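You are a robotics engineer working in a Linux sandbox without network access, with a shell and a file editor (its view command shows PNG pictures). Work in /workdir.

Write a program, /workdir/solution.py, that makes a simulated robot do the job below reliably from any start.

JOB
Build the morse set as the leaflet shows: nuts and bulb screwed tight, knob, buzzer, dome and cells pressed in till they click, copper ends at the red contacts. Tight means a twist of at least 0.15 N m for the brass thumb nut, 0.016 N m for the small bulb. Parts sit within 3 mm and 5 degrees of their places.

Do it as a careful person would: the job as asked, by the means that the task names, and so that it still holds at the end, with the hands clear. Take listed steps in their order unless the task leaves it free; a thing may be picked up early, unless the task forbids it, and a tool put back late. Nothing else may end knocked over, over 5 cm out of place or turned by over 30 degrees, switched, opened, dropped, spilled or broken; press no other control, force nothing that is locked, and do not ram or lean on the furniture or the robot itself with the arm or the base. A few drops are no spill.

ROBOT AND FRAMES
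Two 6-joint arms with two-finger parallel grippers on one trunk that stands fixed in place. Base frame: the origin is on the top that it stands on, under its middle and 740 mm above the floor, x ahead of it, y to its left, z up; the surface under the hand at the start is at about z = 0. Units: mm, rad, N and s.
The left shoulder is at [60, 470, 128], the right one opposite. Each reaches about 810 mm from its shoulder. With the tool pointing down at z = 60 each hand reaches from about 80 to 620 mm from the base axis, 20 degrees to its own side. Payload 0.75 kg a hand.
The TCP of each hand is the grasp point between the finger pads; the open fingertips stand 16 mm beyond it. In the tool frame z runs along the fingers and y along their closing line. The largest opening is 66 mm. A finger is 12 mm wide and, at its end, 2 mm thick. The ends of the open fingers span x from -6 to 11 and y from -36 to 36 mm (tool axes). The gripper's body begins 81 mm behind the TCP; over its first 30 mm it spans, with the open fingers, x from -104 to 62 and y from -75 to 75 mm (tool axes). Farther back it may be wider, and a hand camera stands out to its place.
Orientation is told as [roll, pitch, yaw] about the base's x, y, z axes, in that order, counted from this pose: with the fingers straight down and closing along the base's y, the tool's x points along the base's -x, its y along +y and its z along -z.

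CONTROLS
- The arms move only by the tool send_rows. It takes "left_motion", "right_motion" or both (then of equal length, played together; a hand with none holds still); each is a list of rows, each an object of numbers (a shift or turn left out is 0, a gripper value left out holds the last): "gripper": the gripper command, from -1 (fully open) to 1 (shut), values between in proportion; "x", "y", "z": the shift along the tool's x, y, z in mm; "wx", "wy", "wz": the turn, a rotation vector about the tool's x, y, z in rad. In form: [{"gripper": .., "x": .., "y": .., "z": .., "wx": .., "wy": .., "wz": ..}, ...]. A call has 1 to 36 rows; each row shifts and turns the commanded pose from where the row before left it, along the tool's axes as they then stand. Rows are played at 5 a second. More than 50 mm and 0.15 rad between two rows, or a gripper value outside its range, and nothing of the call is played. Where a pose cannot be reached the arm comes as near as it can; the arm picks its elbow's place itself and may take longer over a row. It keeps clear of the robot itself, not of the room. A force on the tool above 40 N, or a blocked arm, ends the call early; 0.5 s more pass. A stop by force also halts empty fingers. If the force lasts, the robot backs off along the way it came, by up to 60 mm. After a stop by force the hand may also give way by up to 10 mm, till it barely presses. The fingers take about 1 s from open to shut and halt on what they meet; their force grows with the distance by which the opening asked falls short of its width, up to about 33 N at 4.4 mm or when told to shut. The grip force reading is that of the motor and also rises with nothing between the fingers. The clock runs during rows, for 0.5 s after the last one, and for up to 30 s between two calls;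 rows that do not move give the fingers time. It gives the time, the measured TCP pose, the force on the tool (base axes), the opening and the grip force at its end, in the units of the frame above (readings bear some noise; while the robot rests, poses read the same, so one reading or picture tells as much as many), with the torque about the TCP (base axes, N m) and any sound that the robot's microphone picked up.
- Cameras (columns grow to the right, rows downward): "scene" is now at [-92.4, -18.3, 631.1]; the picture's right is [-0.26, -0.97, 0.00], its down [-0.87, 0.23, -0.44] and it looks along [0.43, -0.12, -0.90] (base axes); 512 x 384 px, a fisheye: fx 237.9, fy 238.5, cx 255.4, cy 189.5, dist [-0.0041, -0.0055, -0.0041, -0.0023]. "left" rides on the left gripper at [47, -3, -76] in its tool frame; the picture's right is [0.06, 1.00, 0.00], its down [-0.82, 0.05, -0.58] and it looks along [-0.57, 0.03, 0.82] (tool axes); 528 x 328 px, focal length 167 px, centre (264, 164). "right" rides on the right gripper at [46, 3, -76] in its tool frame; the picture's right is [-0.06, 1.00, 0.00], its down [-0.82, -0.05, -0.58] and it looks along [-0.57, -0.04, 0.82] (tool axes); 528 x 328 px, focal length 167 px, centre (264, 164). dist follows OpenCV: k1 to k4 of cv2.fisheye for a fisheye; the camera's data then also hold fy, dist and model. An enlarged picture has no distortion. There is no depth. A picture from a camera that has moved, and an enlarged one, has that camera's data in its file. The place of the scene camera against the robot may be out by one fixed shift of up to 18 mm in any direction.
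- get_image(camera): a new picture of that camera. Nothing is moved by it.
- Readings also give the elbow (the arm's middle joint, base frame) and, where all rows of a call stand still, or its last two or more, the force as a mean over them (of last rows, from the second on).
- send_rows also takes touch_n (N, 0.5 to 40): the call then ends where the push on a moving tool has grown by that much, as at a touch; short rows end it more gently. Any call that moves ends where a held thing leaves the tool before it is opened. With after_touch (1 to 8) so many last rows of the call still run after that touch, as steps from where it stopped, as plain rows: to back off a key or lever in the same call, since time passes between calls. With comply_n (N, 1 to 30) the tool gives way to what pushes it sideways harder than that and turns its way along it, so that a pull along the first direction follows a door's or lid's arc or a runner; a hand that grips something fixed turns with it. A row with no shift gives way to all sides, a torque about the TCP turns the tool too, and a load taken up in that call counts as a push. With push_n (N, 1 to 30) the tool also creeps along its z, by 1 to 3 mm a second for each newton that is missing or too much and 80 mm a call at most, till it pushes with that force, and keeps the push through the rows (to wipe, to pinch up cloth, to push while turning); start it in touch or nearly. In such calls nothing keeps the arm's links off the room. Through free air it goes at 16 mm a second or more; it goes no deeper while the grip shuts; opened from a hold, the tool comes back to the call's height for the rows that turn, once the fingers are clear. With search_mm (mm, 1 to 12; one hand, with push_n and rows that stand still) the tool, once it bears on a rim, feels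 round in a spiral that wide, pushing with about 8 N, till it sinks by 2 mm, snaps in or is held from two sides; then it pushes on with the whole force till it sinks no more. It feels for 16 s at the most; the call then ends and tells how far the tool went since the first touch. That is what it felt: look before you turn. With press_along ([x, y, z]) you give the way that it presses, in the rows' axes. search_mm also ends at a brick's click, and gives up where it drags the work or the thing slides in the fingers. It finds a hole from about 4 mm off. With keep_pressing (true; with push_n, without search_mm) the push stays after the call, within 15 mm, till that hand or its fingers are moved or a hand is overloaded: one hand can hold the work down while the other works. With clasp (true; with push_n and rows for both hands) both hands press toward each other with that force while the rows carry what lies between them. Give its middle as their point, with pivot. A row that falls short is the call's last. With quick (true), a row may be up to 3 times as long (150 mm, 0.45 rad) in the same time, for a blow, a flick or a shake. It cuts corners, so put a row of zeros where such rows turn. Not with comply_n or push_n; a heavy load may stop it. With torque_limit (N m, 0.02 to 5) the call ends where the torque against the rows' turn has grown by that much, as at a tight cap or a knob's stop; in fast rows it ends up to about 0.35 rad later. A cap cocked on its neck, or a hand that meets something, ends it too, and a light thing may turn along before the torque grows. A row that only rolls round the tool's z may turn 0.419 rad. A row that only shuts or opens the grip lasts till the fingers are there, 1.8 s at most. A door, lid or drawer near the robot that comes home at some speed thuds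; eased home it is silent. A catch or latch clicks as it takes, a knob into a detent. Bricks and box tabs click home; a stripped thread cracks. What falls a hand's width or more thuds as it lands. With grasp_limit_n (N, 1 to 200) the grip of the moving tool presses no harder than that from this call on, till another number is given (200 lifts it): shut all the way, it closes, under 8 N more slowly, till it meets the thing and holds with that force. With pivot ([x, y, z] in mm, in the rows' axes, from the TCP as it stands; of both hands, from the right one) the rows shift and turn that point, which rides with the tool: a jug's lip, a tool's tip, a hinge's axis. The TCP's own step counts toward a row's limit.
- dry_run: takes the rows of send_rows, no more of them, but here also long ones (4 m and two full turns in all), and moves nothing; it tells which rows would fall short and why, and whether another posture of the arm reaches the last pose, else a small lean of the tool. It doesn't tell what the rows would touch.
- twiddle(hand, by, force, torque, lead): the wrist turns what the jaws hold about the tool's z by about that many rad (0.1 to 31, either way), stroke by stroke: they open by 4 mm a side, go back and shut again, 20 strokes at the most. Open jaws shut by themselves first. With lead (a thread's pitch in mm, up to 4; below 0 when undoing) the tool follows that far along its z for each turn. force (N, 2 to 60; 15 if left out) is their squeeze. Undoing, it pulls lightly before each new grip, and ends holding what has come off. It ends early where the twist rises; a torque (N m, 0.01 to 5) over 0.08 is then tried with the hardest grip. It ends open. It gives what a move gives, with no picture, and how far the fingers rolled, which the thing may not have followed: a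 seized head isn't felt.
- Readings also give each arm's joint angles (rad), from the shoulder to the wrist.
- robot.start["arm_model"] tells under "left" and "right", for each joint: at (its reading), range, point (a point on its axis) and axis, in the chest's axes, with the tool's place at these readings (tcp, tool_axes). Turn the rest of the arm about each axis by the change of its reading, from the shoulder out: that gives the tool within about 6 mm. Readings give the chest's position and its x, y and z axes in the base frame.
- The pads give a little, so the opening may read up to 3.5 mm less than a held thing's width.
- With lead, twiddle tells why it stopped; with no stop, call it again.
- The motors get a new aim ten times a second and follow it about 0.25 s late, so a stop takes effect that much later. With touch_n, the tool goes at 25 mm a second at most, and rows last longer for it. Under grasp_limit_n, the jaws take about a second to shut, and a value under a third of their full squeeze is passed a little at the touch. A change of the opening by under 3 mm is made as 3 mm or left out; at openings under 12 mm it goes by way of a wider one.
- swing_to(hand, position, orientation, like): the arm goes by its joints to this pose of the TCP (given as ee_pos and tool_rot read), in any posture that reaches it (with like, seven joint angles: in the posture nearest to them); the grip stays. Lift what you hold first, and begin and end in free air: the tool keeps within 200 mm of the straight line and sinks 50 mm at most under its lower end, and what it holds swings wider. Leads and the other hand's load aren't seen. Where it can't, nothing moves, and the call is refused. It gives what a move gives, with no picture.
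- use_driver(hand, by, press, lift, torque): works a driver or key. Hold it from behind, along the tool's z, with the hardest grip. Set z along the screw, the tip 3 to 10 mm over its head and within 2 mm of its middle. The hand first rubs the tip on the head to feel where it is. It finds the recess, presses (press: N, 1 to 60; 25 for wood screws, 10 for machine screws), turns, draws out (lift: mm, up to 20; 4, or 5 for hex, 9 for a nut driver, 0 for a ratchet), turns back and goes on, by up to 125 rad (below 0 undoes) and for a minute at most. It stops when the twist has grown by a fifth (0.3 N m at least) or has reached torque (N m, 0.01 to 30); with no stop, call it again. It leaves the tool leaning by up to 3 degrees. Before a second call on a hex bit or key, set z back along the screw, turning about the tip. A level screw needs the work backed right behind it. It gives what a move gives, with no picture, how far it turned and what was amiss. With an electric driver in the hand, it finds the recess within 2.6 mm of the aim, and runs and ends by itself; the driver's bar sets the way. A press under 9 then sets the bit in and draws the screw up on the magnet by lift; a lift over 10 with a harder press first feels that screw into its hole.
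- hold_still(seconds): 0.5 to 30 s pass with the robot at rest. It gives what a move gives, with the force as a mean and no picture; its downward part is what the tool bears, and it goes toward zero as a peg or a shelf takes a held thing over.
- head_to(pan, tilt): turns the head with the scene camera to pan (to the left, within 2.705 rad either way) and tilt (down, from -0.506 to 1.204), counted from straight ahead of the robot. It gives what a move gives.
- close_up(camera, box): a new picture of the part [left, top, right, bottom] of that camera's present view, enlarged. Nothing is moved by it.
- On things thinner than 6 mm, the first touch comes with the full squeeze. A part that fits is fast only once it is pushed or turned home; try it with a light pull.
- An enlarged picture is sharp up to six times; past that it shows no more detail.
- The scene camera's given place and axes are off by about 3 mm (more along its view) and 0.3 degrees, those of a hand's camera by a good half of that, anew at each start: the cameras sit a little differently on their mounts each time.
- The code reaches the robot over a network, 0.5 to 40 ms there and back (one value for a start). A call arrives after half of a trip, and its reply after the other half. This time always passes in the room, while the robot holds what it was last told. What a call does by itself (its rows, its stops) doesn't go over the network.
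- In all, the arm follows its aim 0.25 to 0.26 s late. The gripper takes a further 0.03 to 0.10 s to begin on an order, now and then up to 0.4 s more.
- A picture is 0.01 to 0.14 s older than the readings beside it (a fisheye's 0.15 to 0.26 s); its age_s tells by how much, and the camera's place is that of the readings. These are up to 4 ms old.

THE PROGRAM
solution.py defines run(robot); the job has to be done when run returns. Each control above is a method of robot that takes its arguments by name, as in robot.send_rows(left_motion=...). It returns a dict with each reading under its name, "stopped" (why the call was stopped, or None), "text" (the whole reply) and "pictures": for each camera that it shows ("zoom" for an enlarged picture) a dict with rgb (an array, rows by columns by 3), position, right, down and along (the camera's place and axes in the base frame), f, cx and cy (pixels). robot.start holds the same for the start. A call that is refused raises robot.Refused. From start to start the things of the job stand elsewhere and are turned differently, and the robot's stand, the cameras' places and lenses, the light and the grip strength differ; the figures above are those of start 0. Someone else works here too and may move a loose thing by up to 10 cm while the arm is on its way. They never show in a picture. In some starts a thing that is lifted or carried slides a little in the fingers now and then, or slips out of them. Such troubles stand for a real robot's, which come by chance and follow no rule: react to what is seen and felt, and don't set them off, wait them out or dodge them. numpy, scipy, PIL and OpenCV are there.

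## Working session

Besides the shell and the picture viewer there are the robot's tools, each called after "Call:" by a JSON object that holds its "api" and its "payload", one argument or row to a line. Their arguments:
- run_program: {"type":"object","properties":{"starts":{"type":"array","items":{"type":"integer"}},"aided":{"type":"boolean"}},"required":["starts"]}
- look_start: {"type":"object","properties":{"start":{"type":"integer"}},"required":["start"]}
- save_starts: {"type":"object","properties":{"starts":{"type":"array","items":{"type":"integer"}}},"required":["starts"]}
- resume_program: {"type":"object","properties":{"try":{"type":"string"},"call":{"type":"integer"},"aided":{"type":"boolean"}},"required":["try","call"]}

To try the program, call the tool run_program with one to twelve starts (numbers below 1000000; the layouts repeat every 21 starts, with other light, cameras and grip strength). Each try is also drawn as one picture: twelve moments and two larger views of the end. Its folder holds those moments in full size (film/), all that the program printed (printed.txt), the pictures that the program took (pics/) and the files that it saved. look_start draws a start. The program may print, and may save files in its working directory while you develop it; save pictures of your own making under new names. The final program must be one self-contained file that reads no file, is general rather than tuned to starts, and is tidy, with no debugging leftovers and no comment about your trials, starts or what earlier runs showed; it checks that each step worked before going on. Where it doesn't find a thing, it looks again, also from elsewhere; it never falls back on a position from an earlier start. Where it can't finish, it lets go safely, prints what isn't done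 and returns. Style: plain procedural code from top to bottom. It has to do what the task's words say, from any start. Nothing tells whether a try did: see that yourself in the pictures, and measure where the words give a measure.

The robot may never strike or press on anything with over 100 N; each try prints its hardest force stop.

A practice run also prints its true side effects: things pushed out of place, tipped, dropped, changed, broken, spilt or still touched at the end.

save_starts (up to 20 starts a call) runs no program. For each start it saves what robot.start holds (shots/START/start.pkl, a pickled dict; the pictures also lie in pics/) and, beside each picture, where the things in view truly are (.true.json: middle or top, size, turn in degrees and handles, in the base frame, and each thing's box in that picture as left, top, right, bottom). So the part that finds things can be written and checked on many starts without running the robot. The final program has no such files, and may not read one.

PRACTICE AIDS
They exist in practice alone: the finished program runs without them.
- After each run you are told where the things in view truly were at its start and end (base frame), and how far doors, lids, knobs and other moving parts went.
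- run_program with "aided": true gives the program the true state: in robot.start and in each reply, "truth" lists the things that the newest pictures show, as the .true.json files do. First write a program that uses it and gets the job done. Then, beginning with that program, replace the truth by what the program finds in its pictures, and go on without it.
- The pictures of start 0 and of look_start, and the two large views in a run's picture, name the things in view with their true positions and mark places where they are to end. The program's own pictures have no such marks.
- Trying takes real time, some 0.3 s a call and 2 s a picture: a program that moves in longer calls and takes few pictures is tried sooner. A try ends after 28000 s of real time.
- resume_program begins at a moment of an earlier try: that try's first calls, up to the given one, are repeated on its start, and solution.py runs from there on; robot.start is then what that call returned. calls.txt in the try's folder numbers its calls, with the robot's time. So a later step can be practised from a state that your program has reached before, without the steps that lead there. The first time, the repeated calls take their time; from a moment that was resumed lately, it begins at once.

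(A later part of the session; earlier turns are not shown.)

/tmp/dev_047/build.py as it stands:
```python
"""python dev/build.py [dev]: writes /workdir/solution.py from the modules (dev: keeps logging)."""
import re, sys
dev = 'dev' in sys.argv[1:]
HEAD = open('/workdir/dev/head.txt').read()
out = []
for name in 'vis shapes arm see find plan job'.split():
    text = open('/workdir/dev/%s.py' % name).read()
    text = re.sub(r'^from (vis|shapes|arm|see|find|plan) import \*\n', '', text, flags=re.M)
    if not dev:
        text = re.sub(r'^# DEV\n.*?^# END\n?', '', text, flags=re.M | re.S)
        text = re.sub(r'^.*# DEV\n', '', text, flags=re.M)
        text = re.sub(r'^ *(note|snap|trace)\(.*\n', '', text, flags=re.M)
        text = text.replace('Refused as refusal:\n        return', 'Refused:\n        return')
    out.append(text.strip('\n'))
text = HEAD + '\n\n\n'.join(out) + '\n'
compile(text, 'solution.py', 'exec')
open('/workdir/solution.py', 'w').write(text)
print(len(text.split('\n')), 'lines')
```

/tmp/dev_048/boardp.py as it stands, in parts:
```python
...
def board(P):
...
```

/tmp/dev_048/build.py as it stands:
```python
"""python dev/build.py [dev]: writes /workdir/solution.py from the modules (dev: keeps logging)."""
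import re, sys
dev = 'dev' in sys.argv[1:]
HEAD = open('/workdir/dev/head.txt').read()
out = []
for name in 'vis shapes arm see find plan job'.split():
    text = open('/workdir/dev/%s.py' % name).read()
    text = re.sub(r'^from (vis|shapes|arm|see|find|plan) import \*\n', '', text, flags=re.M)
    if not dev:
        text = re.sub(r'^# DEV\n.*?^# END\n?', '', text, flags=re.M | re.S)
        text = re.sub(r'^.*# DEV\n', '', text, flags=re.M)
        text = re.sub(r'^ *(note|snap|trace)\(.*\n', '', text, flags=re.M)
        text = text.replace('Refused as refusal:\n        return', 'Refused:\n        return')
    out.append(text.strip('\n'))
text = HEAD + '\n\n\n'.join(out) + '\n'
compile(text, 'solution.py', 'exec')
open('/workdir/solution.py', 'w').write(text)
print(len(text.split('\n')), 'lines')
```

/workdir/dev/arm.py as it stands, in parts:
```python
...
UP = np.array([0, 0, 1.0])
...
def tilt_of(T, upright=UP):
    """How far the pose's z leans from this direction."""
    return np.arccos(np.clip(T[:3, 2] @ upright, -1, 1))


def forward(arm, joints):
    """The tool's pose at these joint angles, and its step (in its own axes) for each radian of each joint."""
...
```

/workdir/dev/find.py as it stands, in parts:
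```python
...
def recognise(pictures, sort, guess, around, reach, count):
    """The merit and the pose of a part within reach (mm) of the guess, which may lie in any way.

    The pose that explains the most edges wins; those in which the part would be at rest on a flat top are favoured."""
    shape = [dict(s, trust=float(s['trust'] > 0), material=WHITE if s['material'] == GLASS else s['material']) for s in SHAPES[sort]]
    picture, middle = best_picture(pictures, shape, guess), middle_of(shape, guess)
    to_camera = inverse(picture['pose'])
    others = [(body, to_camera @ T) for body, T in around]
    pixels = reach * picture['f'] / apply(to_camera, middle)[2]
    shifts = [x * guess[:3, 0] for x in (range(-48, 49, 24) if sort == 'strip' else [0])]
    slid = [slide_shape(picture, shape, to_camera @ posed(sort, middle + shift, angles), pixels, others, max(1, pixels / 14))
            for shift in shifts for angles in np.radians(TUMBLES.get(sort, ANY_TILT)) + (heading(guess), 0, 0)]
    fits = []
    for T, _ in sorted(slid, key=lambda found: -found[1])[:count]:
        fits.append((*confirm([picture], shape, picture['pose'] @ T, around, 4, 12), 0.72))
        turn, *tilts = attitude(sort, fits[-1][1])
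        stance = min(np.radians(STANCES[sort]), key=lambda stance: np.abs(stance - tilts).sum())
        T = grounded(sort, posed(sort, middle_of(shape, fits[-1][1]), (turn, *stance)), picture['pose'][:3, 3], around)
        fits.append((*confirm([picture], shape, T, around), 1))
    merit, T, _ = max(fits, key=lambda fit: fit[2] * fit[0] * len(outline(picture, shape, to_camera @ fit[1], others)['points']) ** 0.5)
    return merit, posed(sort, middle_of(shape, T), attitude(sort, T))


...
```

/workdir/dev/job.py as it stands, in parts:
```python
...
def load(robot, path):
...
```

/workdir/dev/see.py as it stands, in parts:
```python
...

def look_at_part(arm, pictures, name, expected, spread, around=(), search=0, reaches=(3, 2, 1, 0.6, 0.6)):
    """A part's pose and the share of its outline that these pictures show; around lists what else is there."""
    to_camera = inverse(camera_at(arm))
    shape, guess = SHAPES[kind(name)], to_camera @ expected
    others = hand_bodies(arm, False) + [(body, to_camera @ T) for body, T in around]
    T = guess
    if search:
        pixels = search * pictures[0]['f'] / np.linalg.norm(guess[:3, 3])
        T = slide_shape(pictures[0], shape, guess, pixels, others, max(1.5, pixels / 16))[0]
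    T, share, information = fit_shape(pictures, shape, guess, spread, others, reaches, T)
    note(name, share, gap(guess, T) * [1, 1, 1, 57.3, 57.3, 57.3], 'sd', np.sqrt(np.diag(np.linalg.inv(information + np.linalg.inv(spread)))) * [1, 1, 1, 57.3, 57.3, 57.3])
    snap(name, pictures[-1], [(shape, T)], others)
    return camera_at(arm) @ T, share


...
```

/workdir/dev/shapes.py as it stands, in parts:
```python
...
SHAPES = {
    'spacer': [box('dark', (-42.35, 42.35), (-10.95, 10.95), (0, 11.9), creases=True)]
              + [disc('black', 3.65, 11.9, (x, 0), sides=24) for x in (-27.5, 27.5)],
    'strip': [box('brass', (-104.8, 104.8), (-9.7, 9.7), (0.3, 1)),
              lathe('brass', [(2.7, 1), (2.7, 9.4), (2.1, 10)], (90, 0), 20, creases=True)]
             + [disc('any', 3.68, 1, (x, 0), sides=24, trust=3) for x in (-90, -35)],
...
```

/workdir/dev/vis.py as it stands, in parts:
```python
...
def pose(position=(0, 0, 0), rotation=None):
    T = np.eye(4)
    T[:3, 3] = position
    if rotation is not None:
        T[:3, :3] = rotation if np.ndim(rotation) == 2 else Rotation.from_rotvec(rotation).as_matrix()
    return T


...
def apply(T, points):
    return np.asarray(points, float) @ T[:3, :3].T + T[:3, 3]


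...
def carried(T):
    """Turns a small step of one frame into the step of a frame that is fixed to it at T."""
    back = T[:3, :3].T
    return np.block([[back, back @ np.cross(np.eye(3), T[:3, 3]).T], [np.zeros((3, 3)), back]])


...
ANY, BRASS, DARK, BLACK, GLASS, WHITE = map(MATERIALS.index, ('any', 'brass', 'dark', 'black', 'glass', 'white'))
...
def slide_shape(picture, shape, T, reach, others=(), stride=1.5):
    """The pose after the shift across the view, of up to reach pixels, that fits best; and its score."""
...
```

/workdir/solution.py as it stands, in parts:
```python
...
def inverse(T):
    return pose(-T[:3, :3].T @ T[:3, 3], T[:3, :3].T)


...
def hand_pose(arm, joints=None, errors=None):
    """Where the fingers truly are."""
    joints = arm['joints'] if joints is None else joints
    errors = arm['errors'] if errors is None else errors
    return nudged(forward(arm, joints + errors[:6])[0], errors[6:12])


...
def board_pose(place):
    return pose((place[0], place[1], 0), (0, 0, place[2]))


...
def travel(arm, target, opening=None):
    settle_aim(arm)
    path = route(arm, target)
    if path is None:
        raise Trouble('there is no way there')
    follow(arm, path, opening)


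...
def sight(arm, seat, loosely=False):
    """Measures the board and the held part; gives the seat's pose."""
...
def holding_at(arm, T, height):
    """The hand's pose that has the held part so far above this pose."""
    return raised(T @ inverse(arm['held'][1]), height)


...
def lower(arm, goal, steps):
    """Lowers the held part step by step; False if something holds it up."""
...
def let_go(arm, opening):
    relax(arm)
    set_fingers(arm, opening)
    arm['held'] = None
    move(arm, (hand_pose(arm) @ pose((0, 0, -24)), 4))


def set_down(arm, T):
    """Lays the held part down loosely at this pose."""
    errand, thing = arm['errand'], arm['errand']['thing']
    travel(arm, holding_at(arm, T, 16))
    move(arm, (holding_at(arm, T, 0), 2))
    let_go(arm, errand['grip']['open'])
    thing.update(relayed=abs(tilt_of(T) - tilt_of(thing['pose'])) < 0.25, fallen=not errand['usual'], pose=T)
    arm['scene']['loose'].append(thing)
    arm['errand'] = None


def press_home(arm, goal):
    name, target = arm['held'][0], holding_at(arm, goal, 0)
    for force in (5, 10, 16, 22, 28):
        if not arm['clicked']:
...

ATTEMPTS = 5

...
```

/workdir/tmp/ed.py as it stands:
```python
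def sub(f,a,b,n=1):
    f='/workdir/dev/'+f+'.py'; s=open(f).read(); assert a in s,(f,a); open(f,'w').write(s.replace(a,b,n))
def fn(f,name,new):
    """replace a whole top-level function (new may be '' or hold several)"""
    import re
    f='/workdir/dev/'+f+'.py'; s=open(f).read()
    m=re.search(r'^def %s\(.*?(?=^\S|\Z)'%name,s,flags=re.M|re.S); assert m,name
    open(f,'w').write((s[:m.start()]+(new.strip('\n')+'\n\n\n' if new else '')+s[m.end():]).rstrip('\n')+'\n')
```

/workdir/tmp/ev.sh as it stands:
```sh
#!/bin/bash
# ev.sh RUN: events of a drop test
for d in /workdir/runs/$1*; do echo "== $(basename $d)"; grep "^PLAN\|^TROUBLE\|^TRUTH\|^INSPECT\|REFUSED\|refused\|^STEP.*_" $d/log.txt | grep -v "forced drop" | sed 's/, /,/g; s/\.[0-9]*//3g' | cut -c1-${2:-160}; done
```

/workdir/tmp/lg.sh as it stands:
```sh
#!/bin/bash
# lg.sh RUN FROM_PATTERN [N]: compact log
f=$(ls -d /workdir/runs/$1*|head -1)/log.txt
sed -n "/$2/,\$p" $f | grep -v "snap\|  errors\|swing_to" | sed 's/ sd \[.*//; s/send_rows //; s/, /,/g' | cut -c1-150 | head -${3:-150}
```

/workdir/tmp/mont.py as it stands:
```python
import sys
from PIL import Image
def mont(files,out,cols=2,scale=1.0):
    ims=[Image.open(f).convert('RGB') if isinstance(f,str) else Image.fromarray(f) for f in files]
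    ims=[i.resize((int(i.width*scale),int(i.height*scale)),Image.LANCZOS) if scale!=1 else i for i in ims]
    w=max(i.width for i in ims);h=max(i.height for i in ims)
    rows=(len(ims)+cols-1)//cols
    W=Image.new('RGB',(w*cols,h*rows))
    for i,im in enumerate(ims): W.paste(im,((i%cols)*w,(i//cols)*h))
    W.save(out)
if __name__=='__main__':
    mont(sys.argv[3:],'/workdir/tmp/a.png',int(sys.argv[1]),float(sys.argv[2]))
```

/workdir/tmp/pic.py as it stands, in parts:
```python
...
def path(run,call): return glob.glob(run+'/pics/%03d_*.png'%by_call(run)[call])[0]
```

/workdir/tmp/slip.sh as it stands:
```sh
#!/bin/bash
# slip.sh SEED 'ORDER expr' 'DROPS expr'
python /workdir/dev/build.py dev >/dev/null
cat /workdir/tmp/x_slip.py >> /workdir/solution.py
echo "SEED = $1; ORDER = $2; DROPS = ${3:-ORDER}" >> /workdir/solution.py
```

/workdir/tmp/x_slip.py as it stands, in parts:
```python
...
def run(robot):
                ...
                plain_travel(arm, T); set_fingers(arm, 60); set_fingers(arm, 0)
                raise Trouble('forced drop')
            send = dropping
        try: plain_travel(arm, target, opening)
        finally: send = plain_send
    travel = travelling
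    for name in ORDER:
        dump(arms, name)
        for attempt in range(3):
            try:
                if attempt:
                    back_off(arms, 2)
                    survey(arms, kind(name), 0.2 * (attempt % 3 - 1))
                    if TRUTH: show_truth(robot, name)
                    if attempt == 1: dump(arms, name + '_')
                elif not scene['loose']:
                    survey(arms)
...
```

View /workdir/tmp/a.png

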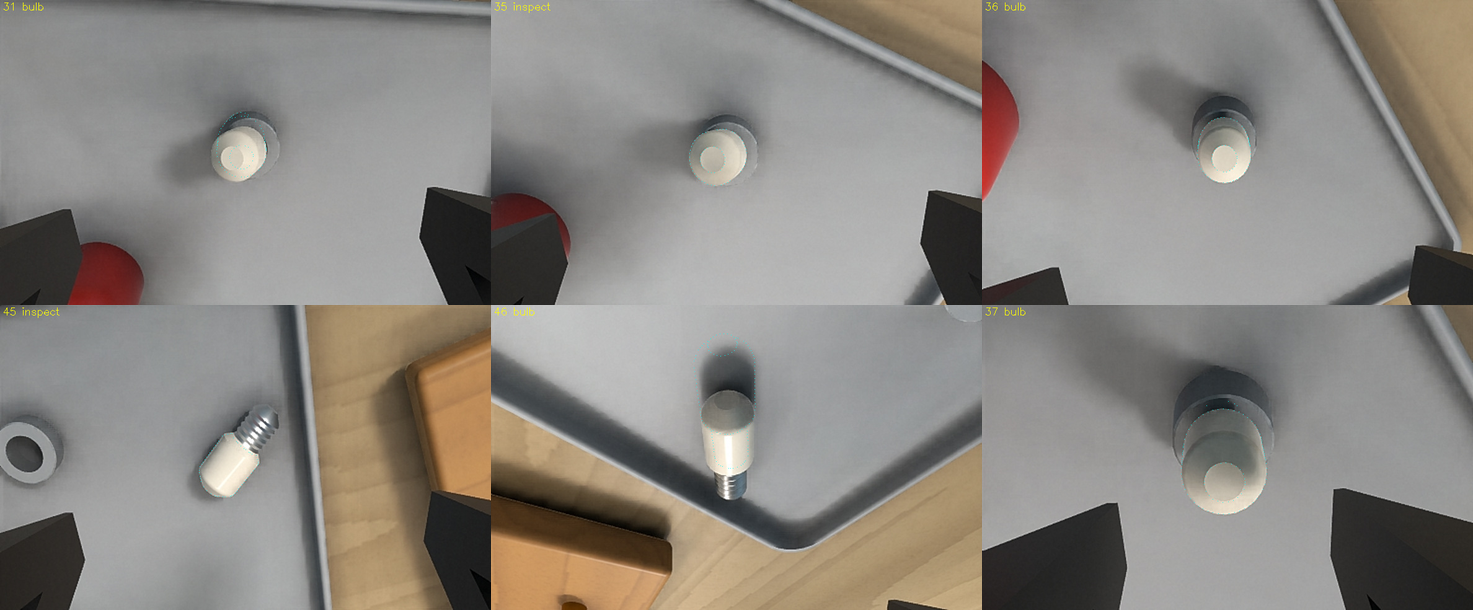

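```bash
cd /workdir && python - <<'E'
import sys; sys.path.insert(0,'/workdir/tmp')
from ed import *
sub('find', "shape = [dict(s, trust=float(s['trust'] > 0), material=WHITE if s['material'] == GLASS else s['material']) for s in SHAPES[sort]]", "shape = from_afar(SHAPES[sort])")
sub('see', "T = slide_shape(pictures[0], shape, guess, pixels, others, max(1.5, pixels / 16))[0]", "sought = from_afar(shape) if search > 10 and name == 'bulb' else shape\n        T = slide_shape(pictures[0], sought, guess, pixels, others, max(1.5, pixels / 16))[0]")
sub('see', "def look_at_part(", '''def from_afar(shape):
    """The shape with all its edges trusted alike, and its glass white, as it looks while it mirrors no hand."""
    return [dict(s, trust=float(s['trust'] > 0), material=WHITE if s['material'] == GLASS else s['material']) for s in shape]


def look_at_part(''')
E
tmp/lg.sh 049_start8 'PLAN dome right relay' 28; echo; tmp/lg.sh 049_start5 'PLAN bulb right direct False' 60
```

```text
PLAN dome right relay 0 False 6 yaw [64.44,32.74] tilt [30.01,60.0] grip [0.0,0.0,21.0] 28.2
   #288 r 21  t 485.5 [163.33,-239.03,83.51] w 65.5 F [-0.3,2.5,-2.7]
dome 1.0 [0.63,0.22,-0.64,-0.28,0.66,0.05]
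   #290 r 13  t 488.8 [163.15,-239.54,50.35] w 39.6 F [0.4,-1.1,-2.2]
dome 0.882 [-1.73,0.24,0.25,-0.08,0.76,-0.35]
   #292 r 15  t 492.4 [163.35,-239.07,29.5] w 39.6 F [1.1,3.2,-0.6]
  error [0.97,0.89,0.69]
   #293 r 4  t 493.7 [162.65,-239.37,28.81] w 39.6 F [1.6,2.1,-2.7]
  error [0.27,0.59,-0.0]
  error [0.27,0.59,-0.0]
   #294 r 2  t 494.6 [162.75,-239.27,28.91] w 39.6 F [-1.3,-2.2,-2.1]
   #295 r 3 {'grasp_limit_n': 200} t 496.0 [162.75,-239.07,29.01] w 28.1 F [-1.2,-2.1,0.1]
   #296 r 22  t 500.9 [163.38,-238.08,96.6] w 28.1 F [-1.3,-2.7,-1.2]
   #299 r 36  t 509.7 [129.69,-56.32,68.79] w 28.1 F [-0.4,-3.4,2.7]
   #300 r 14  t 513.0 [125.93,-50.84,66.14] w 28.1 F [-1.1,-10.2,15.7]
   #301 r 2  t 514.0 [125.53,-49.54,67.04] w 28.1 F [-2.6,6.0,-3.4]
   #302 r 3  t 515.7 [125.53,-49.44,67.04] w 39.1 F [-0.1,-1.8,0.9]
   #303 r 16  t 519.5 [107.48,-61.1,79.45] w 39.1 F [-1.0,3.3,-1.6]
   #306 r 35  t 528.0 [289.59,-480.14,228.72] w 39.1 F [-2.1,-0.4,-2.6]
   #310 l 26  t 534.7 [141.23,-51.46,115.16] w 65.8 F [-0.4,1.0,-1.0]
INSPECT dome 0.085 [124.15,-58.48,32.82] [-33.9,89.97,0.0]
   #315 l 13  t 540.1 [199.73,-0.37,189.62] w 65.8 F [2.7,-11.2,5.2]
   #320 l 13  t 556.1 [80.46,0.38,188.25] w 65.8 F [-0.2,2.3,-2.5]
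scene dome 0.861 [106.31,-55.92,32.68] [-123.61,90.02,0.0]
   #325 l 14  t 571.5 [105.36,-55.83,109.66] w 65.8 F [-0.5,7.1,-3.0]
INSPECT dome 0.817 [107.11,-54.75,31.15] [-123.71,90.06,0.0]
   #329 l 26  t 580.6 [290.03,481.02,229.36] w 65.8 F [-1.1,0.1,-3.6]
PLAN dome right relay 0 False 6 yaw [56.29,-27.26] tilt [50.06,40.0] grip [0.0,0.0,21.0] 28.2

PLAN bulb right direct False 6 yaw [-144.52,35.43] tilt [39.99,50.0] grip [0.0,0.0,21.0] 12.2
   #205 r 36  t 395.1 [151.65,-67.2,89.07] w 66.1 F [0.3,-8.1,1.8]
   #206 r 2  t 396.0 [151.56,-66.8,89.07] w 66.1 F [-0.1,3.9,0.4]
bulb 0.655 [-1.92,-2.24,1.02,0.21,-0.46,-0.15]
   #208 r 13  t 399.2 [148.89,-64.87,59.42] w 23.0 F [0.5,0.6,0.2]
bulb 0.704 [-0.73,0.16,0.87,0.16,-0.83,0.11]
   #210 r 17  t 403.2 [148.43,-66.0,38.44] w 23.0 F [1.4,-0.9,-2.1]
  error [-0.02,0.0,0.51]
  error [-0.02,0.0,0.51]
   #211 r 2  t 404.2 [148.43,-65.89,38.54] w 23.0 F [1.2,-2.1,-2.3]
   #212 r 3 {'grasp_limit_n': 13} t 406.1 [148.01,-66.4,38.23] w 12.1 F [-0.3,0.5,-0.7]
   #213 r 22  t 411.1 [147.03,-65.41,87.95] w 11.9 F [-1.1,5.6,-0.3]
   #216 r 36  t 419.6 [212.56,-135.75,89.12] w 11.9 F [-0.6,9.6,-3.1]
   #217 r 15  t 423.1 [216.32,-141.16,72.11] w 11.9 F [-0.4,-1.1,-3.5]
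board 0.775 [-2.31,-3.21,1.8,-0.51,0.71,0.53]
bulb 0.609 [-0.14,-0.01,-0.26,0.02,-0.0,0.0]
bulb 0.612 [-0.1,-0.01,-0.31,0.03,0.28,0.0]
  held [17.46,-0.01,27.0] [0.03,50.01,-0.27]
  off seat [-0.44,-4.02,19.73,-0.93,0.21,-0.76]
   #220 r 15  t 427.2 [215.39,-139.3,65.99] w 11.9 F [0.3,2.8,-2.9]
board 0.611 [-0.53,-0.62,1.05,-0.38,0.33,-0.04]
bulb 0.601 [-0.02,-0.01,-0.03,0.01,-0.0,0.0]
  held [17.5,-0.02,27.0] [0.01,50.01,-0.27]
  off seat [-0.0,0.63,13.94,0.03,0.11,-0.03]
   #223 r 17  t 431.5 [216.73,-137.99,60.73] w 11.9 F [0.1,0.3,-0.2]
  error [0.8,1.25,2.47]
board 0.731 [-0.25,-0.34,0.63,-0.32,0.19,-0.07]
bulb 0.66 [-0.0,0.02,0.05,0.02,0.0,0.0]
bulb 0.676 [-0.04,0.08,0.16,0.03,-2.3,-0.01]
  held [17.46,0.0,26.97] [-0.01,50.01,-0.27]
  off seat [2.03,1.16,8.64,0.43,-0.34,-0.03]
   #226 r 15  t 435.4 [215.56,-139.05,71.72] w 11.9 F [-0.8,3.3,-1.6]
board 0.78 [-0.25,-0.19,0.11,-0.15,0.0,0.14]
bulb 0.581 [-0.02,-0.05,0.01,0.01,0.01,0.0]
bulb 0.612 [-0.74,-0.0,0.08,0.03,-0.09,0.0]
  held [17.88,-0.0,26.35] [-0.05,49.92,-0.28]
  off seat [-0.69,1.25,19.78,0.55,-0.1,-0.49]
   #229 r 9  t 438.0 [215.35,-139.35,66.38] w 11.9 F [-3.1,-2.5,-1.0]
board 0.769 [0.52,-0.17,-0.2,0.02,-0.06,0.01]
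bulb 0.643 [0.03,0.05,0.02,0.02,-0.01,-0.0]
  held [17.85,0.05,26.36] [-0.07,49.91,-0.28]
  off seat [-1.28,1.12,14.32,0.27,0.39,0.09]
   #232 r 18  t 442.4 [218.05,-138.0,60.82] w 11.9 F [0.1,0.3,1.6]
  error [1.32,1.0,2.97]
board 0.745 [0.13,-0.37,-0.05,-0.01,-0.01,0.15]
bulb 0.696 [-0.09,0.01,-0.01,0.0,-0.03,0.0]
bulb 0.656 [-0.04,0.03,0.12,0.02,-1.38,-0.01]
  held [17.91,0.06,26.3] [-0.07,49.89,-0.28]
  off seat [1.96,0.64,8.71,0.3,-0.36,-0.45]
   #235 r 15  t 446.4 [216.24,-136.49,74.42] w 11.9 F [0.1,5.0,-1.2]
board 0.784 [0.04,0.61,-0.31,0.09,-0.08,-0.09]
bulb 0.497 [0.0,-0.02,0.04,0.02,-0.01,0.0]
bulb 0.55 [0.36,-0.05,0.04,0.01,0.13,0.0]
bulb 0.582 [1.44,0.35,0.03,-0.05,1.18,-0.01]
bulb 0.411 [-0.89,0.07,1.15,0.02,1.32,0.0]
bulb 0.513 [0.32,0.03,0.36,0.01,0.56,0.0]
bulb 0.809 [3.18,-0.39,-0.05,0.04,2.58,0.03]
bulb 0.713 [1.59,-0.5,-0.29,0.04,1.1,0.03]
bulb 0.687 [0.88,-0.5,-0.66,0.06,-0.69,0.02]
  held [17.67,-0.32,26.69] [-0.26,61.06,-0.42]
```

```bash
cd /workdir && cat > tmp/ld3.py <<'E'
import sys,glob,pickle,os; sys.path[:0]=['/workdir/dev']; os.chdir('/workdir/tmp')
from job import *
np.set_printoptions(suppress=True,linewidth=170,precision=1)
rows=[]
for run in sorted(sum((glob.glob('/workdir/runs/'+a) for a in sys.argv[1:]),[])):
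    f=[x for x in glob.glob(run+'/*.pkl') if 'inspect' not in x][0]; arms=pickle.load(open(f,'rb'))
    for l in np.loadtxt(run+'/leads.txt'):
        arm=arms[int(l[0])]; q,step,side,lead,rest,err=l[4:].reshape(6,6)
        T,J=forward(arm,q); tilt=np.degrees(tilt_of(T,-UP))
        com=apply(T,(0,0,-100)); Jc=carried(pose((0,0,-100)))@J
        tau=Jc[:3].T@(T[:3,:3].T@UP)
        if tilt>15: rows.append(np.r_[l[0],l[3],tilt,tau[3:5],side[1:5],err*1000,T[:3,:3]@(J[:3]@err)])
R=np.array(rows); print('hand held tilt | tau3 tau4 | side1-4 | err mrad | err mm'); print(R[np.argsort(R[:,4])][::int(os.environ.get('S',2))])
E
python tmp/ld3.py '049*'
```

```text
hand held tilt | tau3 tau4 | side1-4 | err mrad | err mm
[[  1.    0.   15.2 -18.5 -13.4  -1.    1.   -1.   -1.    6.1   0.8  -3.1  -3.4   2.2   3.9  -0.6   0.9   0.8]
 [  1.    1.   38.7 -42.2   1.5  -1.   -1.    1.    1.   -0.2   0.5  -3.1   7.8  -3.1  -5.4  -1.    1.    0.1]
 [  0.    0.   46.1  47.3   4.6  -1.    1.   -1.    1.    2.2  -1.2   2.5  -7.3  -3.6   6.7  -0.5   0.7  -1. ]
 [  1.    0.   39.8 -39.5  11.1   1.    1.   -1.   -1.   -0.9  -0.7  -3.    5.7  -0.5  -5.1  -0.1   0.7   0.7]
 [  0.    1.   52.3  42.6  19.9   1.    1.    1.   -1.    0.9  -1.5   2.9  -7.    0.6   1.2  -0.9   1.2  -0.8]
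 [  0.    1.   52.   40.8  24.9   1.    1.    1.   -1.   -1.   -2.3   1.5  -8.5  -4.8   4.6   1.2   0.8  -0.3]
 [  1.    1.   39.3  51.8  28.    1.    1.    1.   -1.    1.3  -0.    0.4  -5.   -2.8   1.9   0.2  -0.3  -0.8]
 [  1.    0.   39.3  46.1  28.5  -1.    1.    1.   -1.   -2.2  -5.   -1.5  -2.1  -1.6  -7.1   1.4   0.3   1.2]
 [  1.    1.   39.3  50.2  30.    1.    1.    1.   -1.    1.   -3.8   0.2  -7.   -2.7  -0.6   0.6  -0.3   0.6]
 [  1.    1.   39.9 -50.1  35.4   1.    1.   -1.   -1.    2.7  -3.2   4.7   0.   -4.9   1.6  -1.1  -0.1  -0.3]
 [  1.    1.   50.  -35.   40.3  -1.   -1.    1.   -1.    0.4  -0.6  -5.7   0.5  -4.8   2.   -0.6   2.5   1.5]
 [  1.    1.   47.   50.5  40.8   1.    1.    1.   -1.   -2.1   1.6  -3.4  -5.1   1.2  -1.6   1.1  -0.3  -0.1]
 [  1.    1.   51.6  36.5  41.6   1.    1.    1.   -1.    0.2   3.4  -0.8  -9.4  -2.3  10.3  -0.2  -0.6  -1.5]
 [  1.    1.   50.2 -34.1  43.9   1.    1.   -1.   -1.   -1.2   0.6  -0.2   7.6  -4.9  -5.4  -0.4  -0.4  -1.1]
 [  1.    1.   30.9 -22.   46.3  -1.   -1.    1.    1.   -1.3  -6.8   2.   -1.   -7.7  -5.5   0.6   0.7   0.3]
 [  1.    0.   30.7 -17.1  47.7   1.    1.   -1.   -1.    1.4   0.1  -2.6  -0.5   3.7  -1.5  -0.    0.5   0.7]
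 [  1.    1.   50.  -32.4  47.8   1.    1.   -1.    1.   -2.9  -5.   -3.   -0.9  -2.3  -3.5   0.8   1.3   2.5]
 [  1.    1.   55.8  55.7  51.2   1.    1.    1.   -1.   -0.1  -0.4  -2.6  -5.8  -0.2   2.7   0.4  -0.1   0.1]
 [  1.    1.   31.6  -0.6  52.3  -1.   -1.   -0.1   1.   -0.   -3.9  -1.1  -0.8  -3.9  -1.2   0.6   1.    0.7]
 [  1.    0.   31.8  -0.4  52.6   0.1   1.    1.   -1.    0.3  -0.6  -0.6  -0.4  -2.1  -1.7   0.3   0.6  -0. ]
 [  1.    0.   38.8  30.4  53.9   1.   -1.   -0.1   1.    0.5  -2.9  -2.6  -2.7   1.3   0.9   0.5   0.4   1.7]
 [  1.    1.   39.2  30.4  54.8   1.    1.   -1.   -1.   -2.    0.1  -1.6  -2.4  -2.    3.1   1.5   0.2  -0.1]
 [  1.    1.   46.2 -44.   56.2   1.    1.   -1.   -1.   -0.6  -2.5  -2.6   5.9  -1.   -0.4  -1.    0.3   0.2]
 [  1.    0.   59.6 -61.6  57.4  -1.   -1.    1.    1.    0.1  -2.8  -1.3   1.8  -2.5   1.7  -0.5   0.7   0.8]
 [  1.    0.   50.7 -18.4  61.3   1.    1.   -1.    1.    4.1  -2.    0.1  26.1  -1.2 -20.   -0.5  -1.   -0.5]
 [  1.    0.   63.1 -53.3  63.4  -1.    1.    1.    1.   -0.5  -5.2  -2.8   7.1  -4.8   0.8  -0.6   0.5   1.2]
 [  1.    1.   61.  -47.4  65.6   1.    1.   -1.   -1.   15.5 -32.5  -3.8 -20.8  13.1  12.3  -6.    6.7  17.1]
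 [  0.    0.   58.3  51.9  66.9   1.    1.    1.    1.    1.6  -2.1  -3.1  -5.6  -2.7   3.8   0.7  -0.3  -0. ]
 [  1.    0.   60.1 -35.5  71.5  -1.    1.    1.    1.   -4.1  -9.5  -0.7   3.7  -8.1  -3.6   0.3   0.1   1.7]
 [  1.    1.   53.2 -30.6  73.6   1.    1.    0.1  -1.    1.1  -5.1  -1.6   1.6  -1.6  -0.4  -0.6   0.8   0.8]
 [  1.    1.   61.  -32.7  74.4   1.    1.   -1.    1.   -3.2  -6.6  -3.8   7.9 -15.3  -8.6  -0.5   0.9   0.4]
 [  1.    1.   60.9 -30.3  76.5   1.    1.   -1.    1.   -0.3  -7.9  -3.8  17.8 -11.3 -11.   -0.3  -0.    0.8]]
```

```bash
cd /workdir && python - <<'E'
import sys; sys.path.insert(0,'/workdir/tmp')
from ed import *
fn('job','set_down','''
def set_down(arm, T):
    """Lays the held part down loosely at this pose. A leaning hand is less exact, so it first sights the board."""
    errand, thing = arm['errand'], arm['errand']['thing']
    spot = inverse(board_pose(arm['scene']['place'])) @ T
    travel(arm, holding_at(arm, T, 16))
    if tilt_of(hand_pose(arm), -UP) > 0.3 and np.hypot(*spot[:2, 3]) < 80:
        T = sight(arm, spot, True)
    plainly = lower(arm, T, [[(0, 6)], [(0, 0)]]) and errand['usual']
    let_go(arm, errand['grip']['open'])
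    thing.update(relayed=abs(tilt_of(T) - tilt_of(thing['pose'])) < 0.25, fallen=not plainly, pose=T)
    arm['scene']['loose'].append(thing)
    arm['errand'] = None
''')
sub('job','ATTEMPTS = 5','ATTEMPTS = 6')
s=open('tmp/x_slip.py').read()
s=s.replace("for attempt in range(3):","for attempt in range(4):")
open('tmp/x_slip.py','w').write(s)
E
tmp/slip.sh 2 "['spacer','strip','nut 1','knob']"; echo "TUMBLE = True" >> solution.py
```

```text
(no output)
```

Call:
{"api": "run_program", "payload": {
  "starts": [7,9,10],
  "aided": true
}}

```text
start 7: the program ran to its end; ended at 518 s after 291 calls; force stops 0; side effects: none; picture: runs/050_start7/film.png
truly, at the start (base frame, mm): morse board middle [182.0, -27.0, 20.0], turned -84.0 degrees; spacer block middle [241.0, 198.0, 10.0], turned 1.0 degrees; brass strip middle [171.0, 271.0, 21.0], turned 1.0 degrees; brass thumb nut middle [161.0, 195.0, 11.0], turned 91.0 degrees; brass thumb nut middle [115.0, 194.0, 11.0], turned 91.0 degrees; round cell middle [219.0, -256.0, 17.0], turned -87.0 degrees; round cell middle [223.0, -326.0, 17.0], turned 93.0 degrees; key knob middle [70.0, 193.0, 15.0], turned 91.0 degrees; buzzer middle [144.0, -255.0, 14.0], turned 93.0 degrees; lamp dome middle [148.0, -335.0, 23.0], turned 93.0 degrees; morse set leaflet middle [427.0, -142.0, 133.0], turned -98.0 degrees; key parts tray middle [172.0, 231.0, 10.0], turned -89.0 degrees; buzzer parts tray middle [171.0, -293.0, 7.0], turned -87.0 degrees; tape measure middle [650.0, -530.0, 33.0], turned -70.0 degrees; offcut bin middle [620.0, -680.0, 63.0], turned -90.0 degrees
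truly, at the end (base frame, mm): morse board middle [182.0, -27.0, 20.0], turned -84.0 degrees; spacer block middle [119.0, 33.0, 24.0], turned 96.0 degrees; brass strip middle [155.0, 129.0, 23.0], turned 86.0 degrees; brass thumb nut middle [115.0, 194.0, 11.0], turned 91.0 degrees; round cell middle [219.0, -256.0, 17.0], turned -87.0 degrees; round cell middle [223.0, -326.0, 17.0], turned 93.0 degrees; key knob middle [70.0, 193.0, 15.0], turned 91.0 degrees; buzzer middle [144.0, -255.0, 14.0], turned 93.0 degrees; small bulb middle [101.0, -297.0, 19.0], turned 93.0 degrees; lamp dome middle [148.0, -335.0, 23.0], turned 93.0 degrees; orange t-shirt middle [289.0, 547.0, 31.0], its own corners (two of the hem, then the upper outer ends) [[321.0, 558.0, 9.0], [295.0, 565.0, 1.0], [231.0, 633.0, 1.0], [316.0, 447.0, 2.0]], the middle of its top edge [245.0, 530.0, 2.0], 21% lying open; buzzer parts tray middle [171.0, -293.0, 7.0], turned -87.0 degrees; key parts tray middle [172.0, 231.0, 10.0], turned -89.0 degrees; morse set leaflet middle [427.0, -142.0, 133.0], turned -98.0 degrees; tape measure middle [650.0, -530.0, 33.0], turned -70.0 degrees; magnifying glass middle [630.0, 560.0, 9.0], turned -65.0 degrees
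FAILED strip
Not done: strip, nut 1, nut 2, knob, buzzer, bulb, dome, cell 1, cell 2

start 9: the program ran to its end; ended at 894 s after 561 calls; force stops 0; side effects: none; picture: runs/050_start9/film.png
truly, at the start (base frame, mm): morse board middle [150.0, -55.0, 20.0], turned -89.0 degrees; spacer block middle [233.0, 190.0, 10.0], turned 0.0 degrees; brass strip middle [165.0, 265.0, 21.0], turned 0.0 degrees; brass thumb nut middle [153.0, 189.0, 11.0], turned 90.0 degrees; brass thumb nut middle [107.0, 189.0, 11.0], turned 90.0 degrees; round cell middle [216.0, -253.0, 17.0], turned -85.0 degrees; round cell middle [222.0, -322.0, 17.0], turned 95.0 degrees; key knob middle [62.0, 189.0, 15.0], turned 90.0 degrees; buzzer middle [141.0, -254.0, 14.0], turned 95.0 degrees; lamp dome middle [148.0, -334.0, 23.0], turned 95.0 degrees; orange t-shirt middle [289.0, 547.0, 31.0], its own corners (two of the hem, then the upper outer ends) [[321.0, 558.0, 9.0], [295.0, 565.0, 1.0], [231.0, 633.0, 1.0], [316.0, 447.0, 2.0]], the middle of its top edge [245.0, 530.0, 2.0], 21% lying open; buzzer parts tray middle [169.0, -292.0, 7.0], turned -85.0 degrees; magnifying glass middle [630.0, 560.0, 9.0], turned -65.0 degrees; morse set leaflet middle [418.0, -120.0, 133.0], turned -89.0 degrees; key parts tray middle [165.0, 225.0, 10.0], turned -90.0 degrees; tape measure middle [650.0, -530.0, 33.0], turned -70.0 degrees
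truly, at the end (base frame, mm): morse board middle [150.0, -48.0, 20.0], turned -91.0 degrees; spacer block middle [97.0, 20.0, 24.0], turned -91.0 degrees; brass strip middle [96.0, -42.0, 35.0], turned -91.0 degrees; brass thumb nut middle [97.0, 48.0, 39.0], turned 35.0 degrees; brass thumb nut middle [107.0, 189.0, 11.0], turned 90.0 degrees; round cell middle [216.0, -253.0, 17.0], turned -85.0 degrees; round cell middle [222.0, -322.0, 17.0], turned 95.0 degrees; key knob middle [94.0, -132.0, 42.0], turned -82.0 degrees; buzzer middle [141.0, -254.0, 14.0], turned 95.0 degrees; lamp dome middle [148.0, -334.0, 23.0], turned 95.0 degrees; orange t-shirt middle [289.0, 547.0, 31.0], its own corners (two of the hem, then the upper outer ends) [[321.0, 558.0, 9.0], [295.0, 565.0, 1.0], [231.0, 633.0, 1.0], [316.0, 447.0, 2.0]], the middle of its top edge [245.0, 530.0, 2.0], 21% lying open; buzzer parts tray middle [169.0, -292.0, 7.0], turned -85.0 degrees; key parts tray middle [165.0, 225.0, 10.0], turned -90.0 degrees; morse set leaflet middle [418.0, -120.0, 133.0], turned -89.0 degrees; tape measure middle [650.0, -530.0, 33.0], turned -70.0 degrees; magnifying glass middle [630.0, 560.0, 9.0], turned -65.0 degrees
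Not done: nut 2, buzzer, bulb, dome, cell 1, cell 2

start 10: the program ran to its end; ended at 866 s after 487 calls; force stops 0; side effects: none; picture: runs/050_start10/film.png
truly, at the start (base frame, mm): morse board middle [180.0, -28.0, 20.0], turned -73.0 degrees; spacer block middle [240.0, 198.0, 10.0], turned -1.0 degrees; brass strip middle [174.0, 274.0, 21.0], turned -1.0 degrees; brass thumb nut middle [160.0, 198.0, 11.0], turned 89.0 degrees; brass thumb nut middle [114.0, 199.0, 11.0], turned 89.0 degrees; round cell middle [218.0, -265.0, 17.0], turned -91.0 degrees; round cell middle [217.0, -335.0, 17.0], turned 89.0 degrees; key knob middle [69.0, 200.0, 15.0], turned 89.0 degrees; buzzer middle [143.0, -259.0, 14.0], turned 89.0 degrees; lamp dome middle [142.0, -339.0, 23.0], turned 89.0 degrees; morse set leaflet middle [448.0, 65.0, 133.0], turned -88.0 degrees; buzzer parts tray middle [167.0, -300.0, 7.0], turned -91.0 degrees; key parts tray middle [173.0, 234.0, 10.0], turned -91.0 degrees; tape measure middle [650.0, -530.0, 33.0], turned -70.0 degrees; felt disc middle [518.0, -337.0, 680.0], turned 90.0 degrees
truly, at the end (base frame, mm): morse board middle [181.0, -24.0, 20.0], turned -75.0 degrees; spacer block middle [110.0, 27.0, 24.0], turned 105.0 degrees; brass strip middle [125.0, -35.0, 35.0], turned -76.0 degrees; brass thumb nut middle [102.0, 53.0, 39.0], turned -99.0 degrees; brass thumb nut middle [114.0, 199.0, 11.0], turned 89.0 degrees; round cell middle [218.0, -265.0, 17.0], turned -91.0 degrees; round cell middle [217.0, -335.0, 17.0], turned 89.0 degrees; key knob middle [156.0, 11.0, 29.0], turned 101.0 degrees; buzzer middle [143.0, -259.0, 14.0], turned 89.0 degrees; lamp dome middle [142.0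, -339.0, 23.0], turned 89.0 degrees; orange t-shirt middle [289.0, 547.0, 31.0], its own corners (two of the hem, then the upper outer ends) [[321.0, 558.0, 9.0], [295.0, 565.0, 1.0], [231.0, 633.0, 1.0], [316.0, 447.0, 2.0]], the middle of its top edge [245.0, 530.0, 2.0], 21% lying open; buzzer parts tray middle [167.0, -300.0, 7.0], turned -91.0 degrees; key parts tray middle [173.0, 234.0, 10.0], turned -91.0 degrees; tape measure middle [650.0, -530.0, 33.0], turned -70.0 degrees; magnifying glass middle [630.0, 560.0, 9.0], turned -65.0 degrees; offcut bin middle [620.0, -680.0, 63.0], turned -90.0 degrees
FAILED knob
Not done: nut 2, knob, buzzer, bulb, dome, cell 1, cell 2
```

```bash
cd /workdir && tmp/ev.sh 050
```

```text
== 050_start10
PLAN spacer left direct True 18 yaw [-1.07,-73.59] tilt [0,0] grip [0,0,6] 20
TRUTH spacer [219.0,179.0,10] yaw 17 tilt 0
STEP spacer_ call 56 time 89.2 83.8
INSPECT spacer 0.934 [226.44,180,9] [16,-0,-0]
PLAN spacer left relay 0 False 6 yaw [16.78,-73.87] tilt [0,0] grip [25,0,9] 20
TROUBLE spacer the spacer is not where it was call 74
TRUTH spacer [252.0,213.0,10] yaw 16 tilt 0
INSPECT spacer 0.969 [258.83,214,8] [15,-0,-0]
PLAN spacer left direct True 18 yaw [-164.53,-73.57] tilt [0,0] grip [0,0,6] 20
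PLAN strip left direct True 18 yaw [-1.18,-73.88] tilt [0,0] grip [-6,0,-4] 18
TRUTH strip [127.0,36.0,39] yaw 44 tilt 7
STEP strip_ call 149 time 246.3 240.4
INSPECT strip 0.803 [134.5,37,39] [43,-6,-3]
PLAN strip left relay 0 False 6 yaw [43.77,-1.24] tilt [7,0] grip [25,0,0] 18
TROUBLE strip stopped in row 12 (left hand): the held thing left the tool; the commanded pose is now the measured one call 179
TRUTH strip [172.0,277.0,21] yaw -1 tilt 0
INSPECT strip 0.373 [180.67,277,21] [-0,0,0]
PLAN strip left direct True 18 yaw [-0.76,-73.57] tilt [0,0] grip [-6,0,-4] 18
PLAN nut 1 left direct True 18 yaw [0.05,46.14] tilt [0,0] grip [0,0,9] 24
TRUTH nut 1 [86.0,90.0,7] yaw -49 tilt 0
TRUTH nut 1 [114.0,199.0,11] yaw 89 tilt 0
STEP nut 1_ call 256 time 439.0 433.1
INSPECT nut 0.632 [93.58,91,7] [-34,0,0]
PLAN nut 1 left direct True 18 yaw [115.86,46.1] tilt [0,0] grip [0,0,9] 24
PLAN knob left relay 0 True 6 yaw [0.25,-45.27] tilt [0,0] grip [0,0,15] 28
TRUTH knob [156.0,11.0,29] yaw 101 tilt 180
STEP knob_ call 428 time 731.3 723.8
INSPECT knob 0.769 [163.94,11,26] [64,179,0]
TROUBLE knob no hand can take the knob where it lies call 438
TRUTH knob [156.0,11.0,29] yaw 101 tilt 180
INSPECT knob 0.788 [164.13,12,26] [34,179,0]
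TROUBLE knob no hand can take the knob where it lies call 459
TRUTH knob [156.0,11.0,29] yaw 101 tilt 180
INSPECT knob 0.779 [163.99,12,26] [32,179,0]
TROUBLE knob no hand can take the knob where it lies call 480
== 050_start7
PLAN spacer left direct True 18 yaw [1.43,-84.13] tilt [0,0] grip [0,0,6] 20
TRUTH spacer [119.0,31.0,24] yaw -20 tilt 0
STEP spacer_ call 57 time 90.2 84.3
INSPECT spacer 0.721 [121.09,32,23] [-19,-0,-0]
PLAN spacer left relay 0 False 6 yaw [-19.77,-53.76] tilt [0,0] grip [-25,0,9] 20
INSPECT spacer 0.873 [170.54,-39,23] [-53,-0,-0]
PLAN spacer left direct True 18 yaw [126.1,-83.76] tilt [0,0] grip [0,0,6] 20
PLAN strip left direct True 18 yaw [1.35,-83.73] tilt [0,0] grip [-6,0,-4] 18
TRUTH strip [154.0,123.0,23] yaw 86 tilt 0
STEP strip_ call 159 time 272.6 266.3
INSPECT strip 0.738 [155.64,129,23] [-94,-5,0]
PLAN strip left direct True 18 yaw [-94.78,-83.77] tilt [5,0] grip [-6,0,-4] 18
TROUBLE strip the strip does not go on call 229
TRUTH strip [300.0,480.0,220] yaw 180 tilt 30
TROUBLE strip the strip does not sit in the fingers as it should call 247
TRUTH strip [299.0,479.0,221] yaw 180 tilt 30
TROUBLE strip the strip does not sit in the fingers as it should call 272
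== 050_start9
PLAN spacer left relay 0 True 6 yaw [-0.18,-59.17] tilt [0,0] grip [0,0,6] 20
TRUTH spacer [229.0,126.0,15] yaw -43 tilt 166
STEP spacer_ call 66 time 85.2 79.7
INSPECT spacer 0.763 [226.27,129,13] [137,-9,-7]
PLAN spacer left relay 0 False 6 yaw [137.97,-59.15] tilt [11,0] grip [-25,0,9] 20
INSPECT spacer 0.96 [138.19,-60,23] [-61,-0,-0]
PLAN spacer left direct True 6 yaw [119.0,-89.04] tilt [0,0] grip [0,0,6] 20
PLAN strip left direct True 18 yaw [-0.16,-88.51] tilt [0,0] grip [-6,0,-4] 18
TRUTH strip [163.0,229.0,19] yaw -24 tilt 5
STEP strip_ call 191 time 299.6 293.2
INSPECT strip 0.55 [158.23,231,18] [-23,2,11]
PLAN strip left relay 0 False 6 yaw [65.48,89.57] tilt [11,0] grip [90,0,5] 4
INSPECT strip 0.366 [169.55,268,21] [0,0,0]
PLAN strip left direct True 6 yaw [0.31,-88.71] tilt [0,0] grip [-6,0,-4] 18
PLAN nut 1 left direct True 18 yaw [0.55,61.29] tilt [0,0] grip [0,0,9] 24
TRUTH nut 1 [100.0,110.0,7] yaw 55 tilt 0
TRUTH nut 1 [107.0,189.0,11] yaw 90 tilt 0
STEP nut 1_ call 292 time 464.4 458.7
INSPECT nut 0.75 [98.54,112,7] [-140,0,0]
PLAN nut 1 left direct True 18 yaw [69.47,31.32] tilt [0,0] grip [0,0,9] 24
PLAN knob left relay 0 True 6 yaw [0.76,-30.77] tilt [0,0] grip [0,0,15] 28
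TRUTH knob [123.0,-48.0,33] yaw 20 tilt 90
STEP knob_ call 464 time 738.6 732.2
INSPECT knob 0.709 [121.88,-46,36] [109,90,0]
PLAN knob right relay 0 False 6 yaw [109.89,149.17] tilt [30,60] grip [0,0,15] 28
INSPECT knob 0.994 [133.75,-56,28] [-67,0,0]
PLAN knob right direct True 18 yaw [22.07,-61.17] tilt [0,0] grip [0,0,15] 28
```

```bash
cd /workdir && for r in 050_start10 050_start7 050_start9; do grep -A1 "INSPECT strip\|INSPECT knob" runs/$r/log.txt | grep snap | tr '\n' ' '; echo; done; tmp/lg.sh 050_start10 'PLAN strip left relay' 22
```

```text
      snap 45 inspect       snap 51 inspect       snap 117 inspect       snap 123 inspect       snap 129 inspect 
      snap 43 inspect 
      snap 44 inspect       snap 47 inspect       snap 113 inspect       snap 119 inspect 
PLAN strip left relay 0 False 6 yaw [43.77,-1.24] tilt [7.02,0.0] grip [25.0,0.0,0.5] 18.9
   #166 l 21  t 290.9 [152.88,56.7,104.76] w 65.9 F [-0.1,-1.9,0.1]
strip 0.86 [-0.48,-0.61,0.51,-0.12,-0.65,-0.09]
   #168 l 13  t 294.1 [153.85,55.6,74.34] w 30.0 F [-0.5,0.3,0.5]
strip 0.851 [-0.25,0.23,0.77,-0.62,0.81,-0.22]
   #170 l 17  t 298.1 [154.28,56.16,52.67] w 30.0 F [0.8,0.0,-1.5]
  error [0.7,-0.31,0.8]
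  error [0.7,-0.31,0.8]
   #171 l 2  t 299.1 [154.38,56.16,52.77] w 30.0 F [0.3,-3.3,-1.1]
   #172 l 3 {'grasp_limit_n': 200} t 300.4 [154.47,56.05,52.79] w 18.9 F [1.1,-3.9,-0.2]
   #173 l 20  t 305.1 [153.94,55.28,95.32] w 18.9 F [0.7,-2.9,-2.5]
   #176 l 36  t 313.6 [209.01,276.92,46.34] w 18.9 F [1.0,-2.4,4.2]
   #177 l 2  t 314.6 [208.43,277.83,46.2] w 18.9 F [-1.4,1.7,-3.7]
   #178 l 12  t 317.4 [208.9,277.57,36.77] w 0.0 F [0.9,-0.3,-1.1] stopped in row 12 (left hand): the held thing left the tool; the commanded pose is 
TROUBLE strip stopped in row 12 (left hand): the held thing left the tool; the commanded pose is now the measured one call 179
   #181 l 2  t 319.8 [208.94,277.82,36.94] w 0.0 F [3.1,-2.2,-1.8]
   #182 l 3  t 321.1 [208.64,277.63,36.94] w 14.1 F [1.2,-4.1,-1.6]
   #183 l 16  t 324.9 [209.01,278.21,61.84] w 14.1 F [1.7,-1.6,0.0]
   #187 l 25  t 331.9 [290.33,479.52,228.8] w 14.1 F [-2.6,0.2,-4.4]
scene board 0.876 [184.71,-24.75,14.34] -73.573
light [0.95,1.02,1.1]
scene tray 0.677 [178.52,238.1,-0.87] -1.303
```

```bash
cd /workdir && python tmp/mont.py 2 0.9 runs/050_start7/snap/043.jpg runs/050_start10/snap/{051,117}.jpg runs/050_start9/snap/044.jpg
```

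```text
(no output)
```

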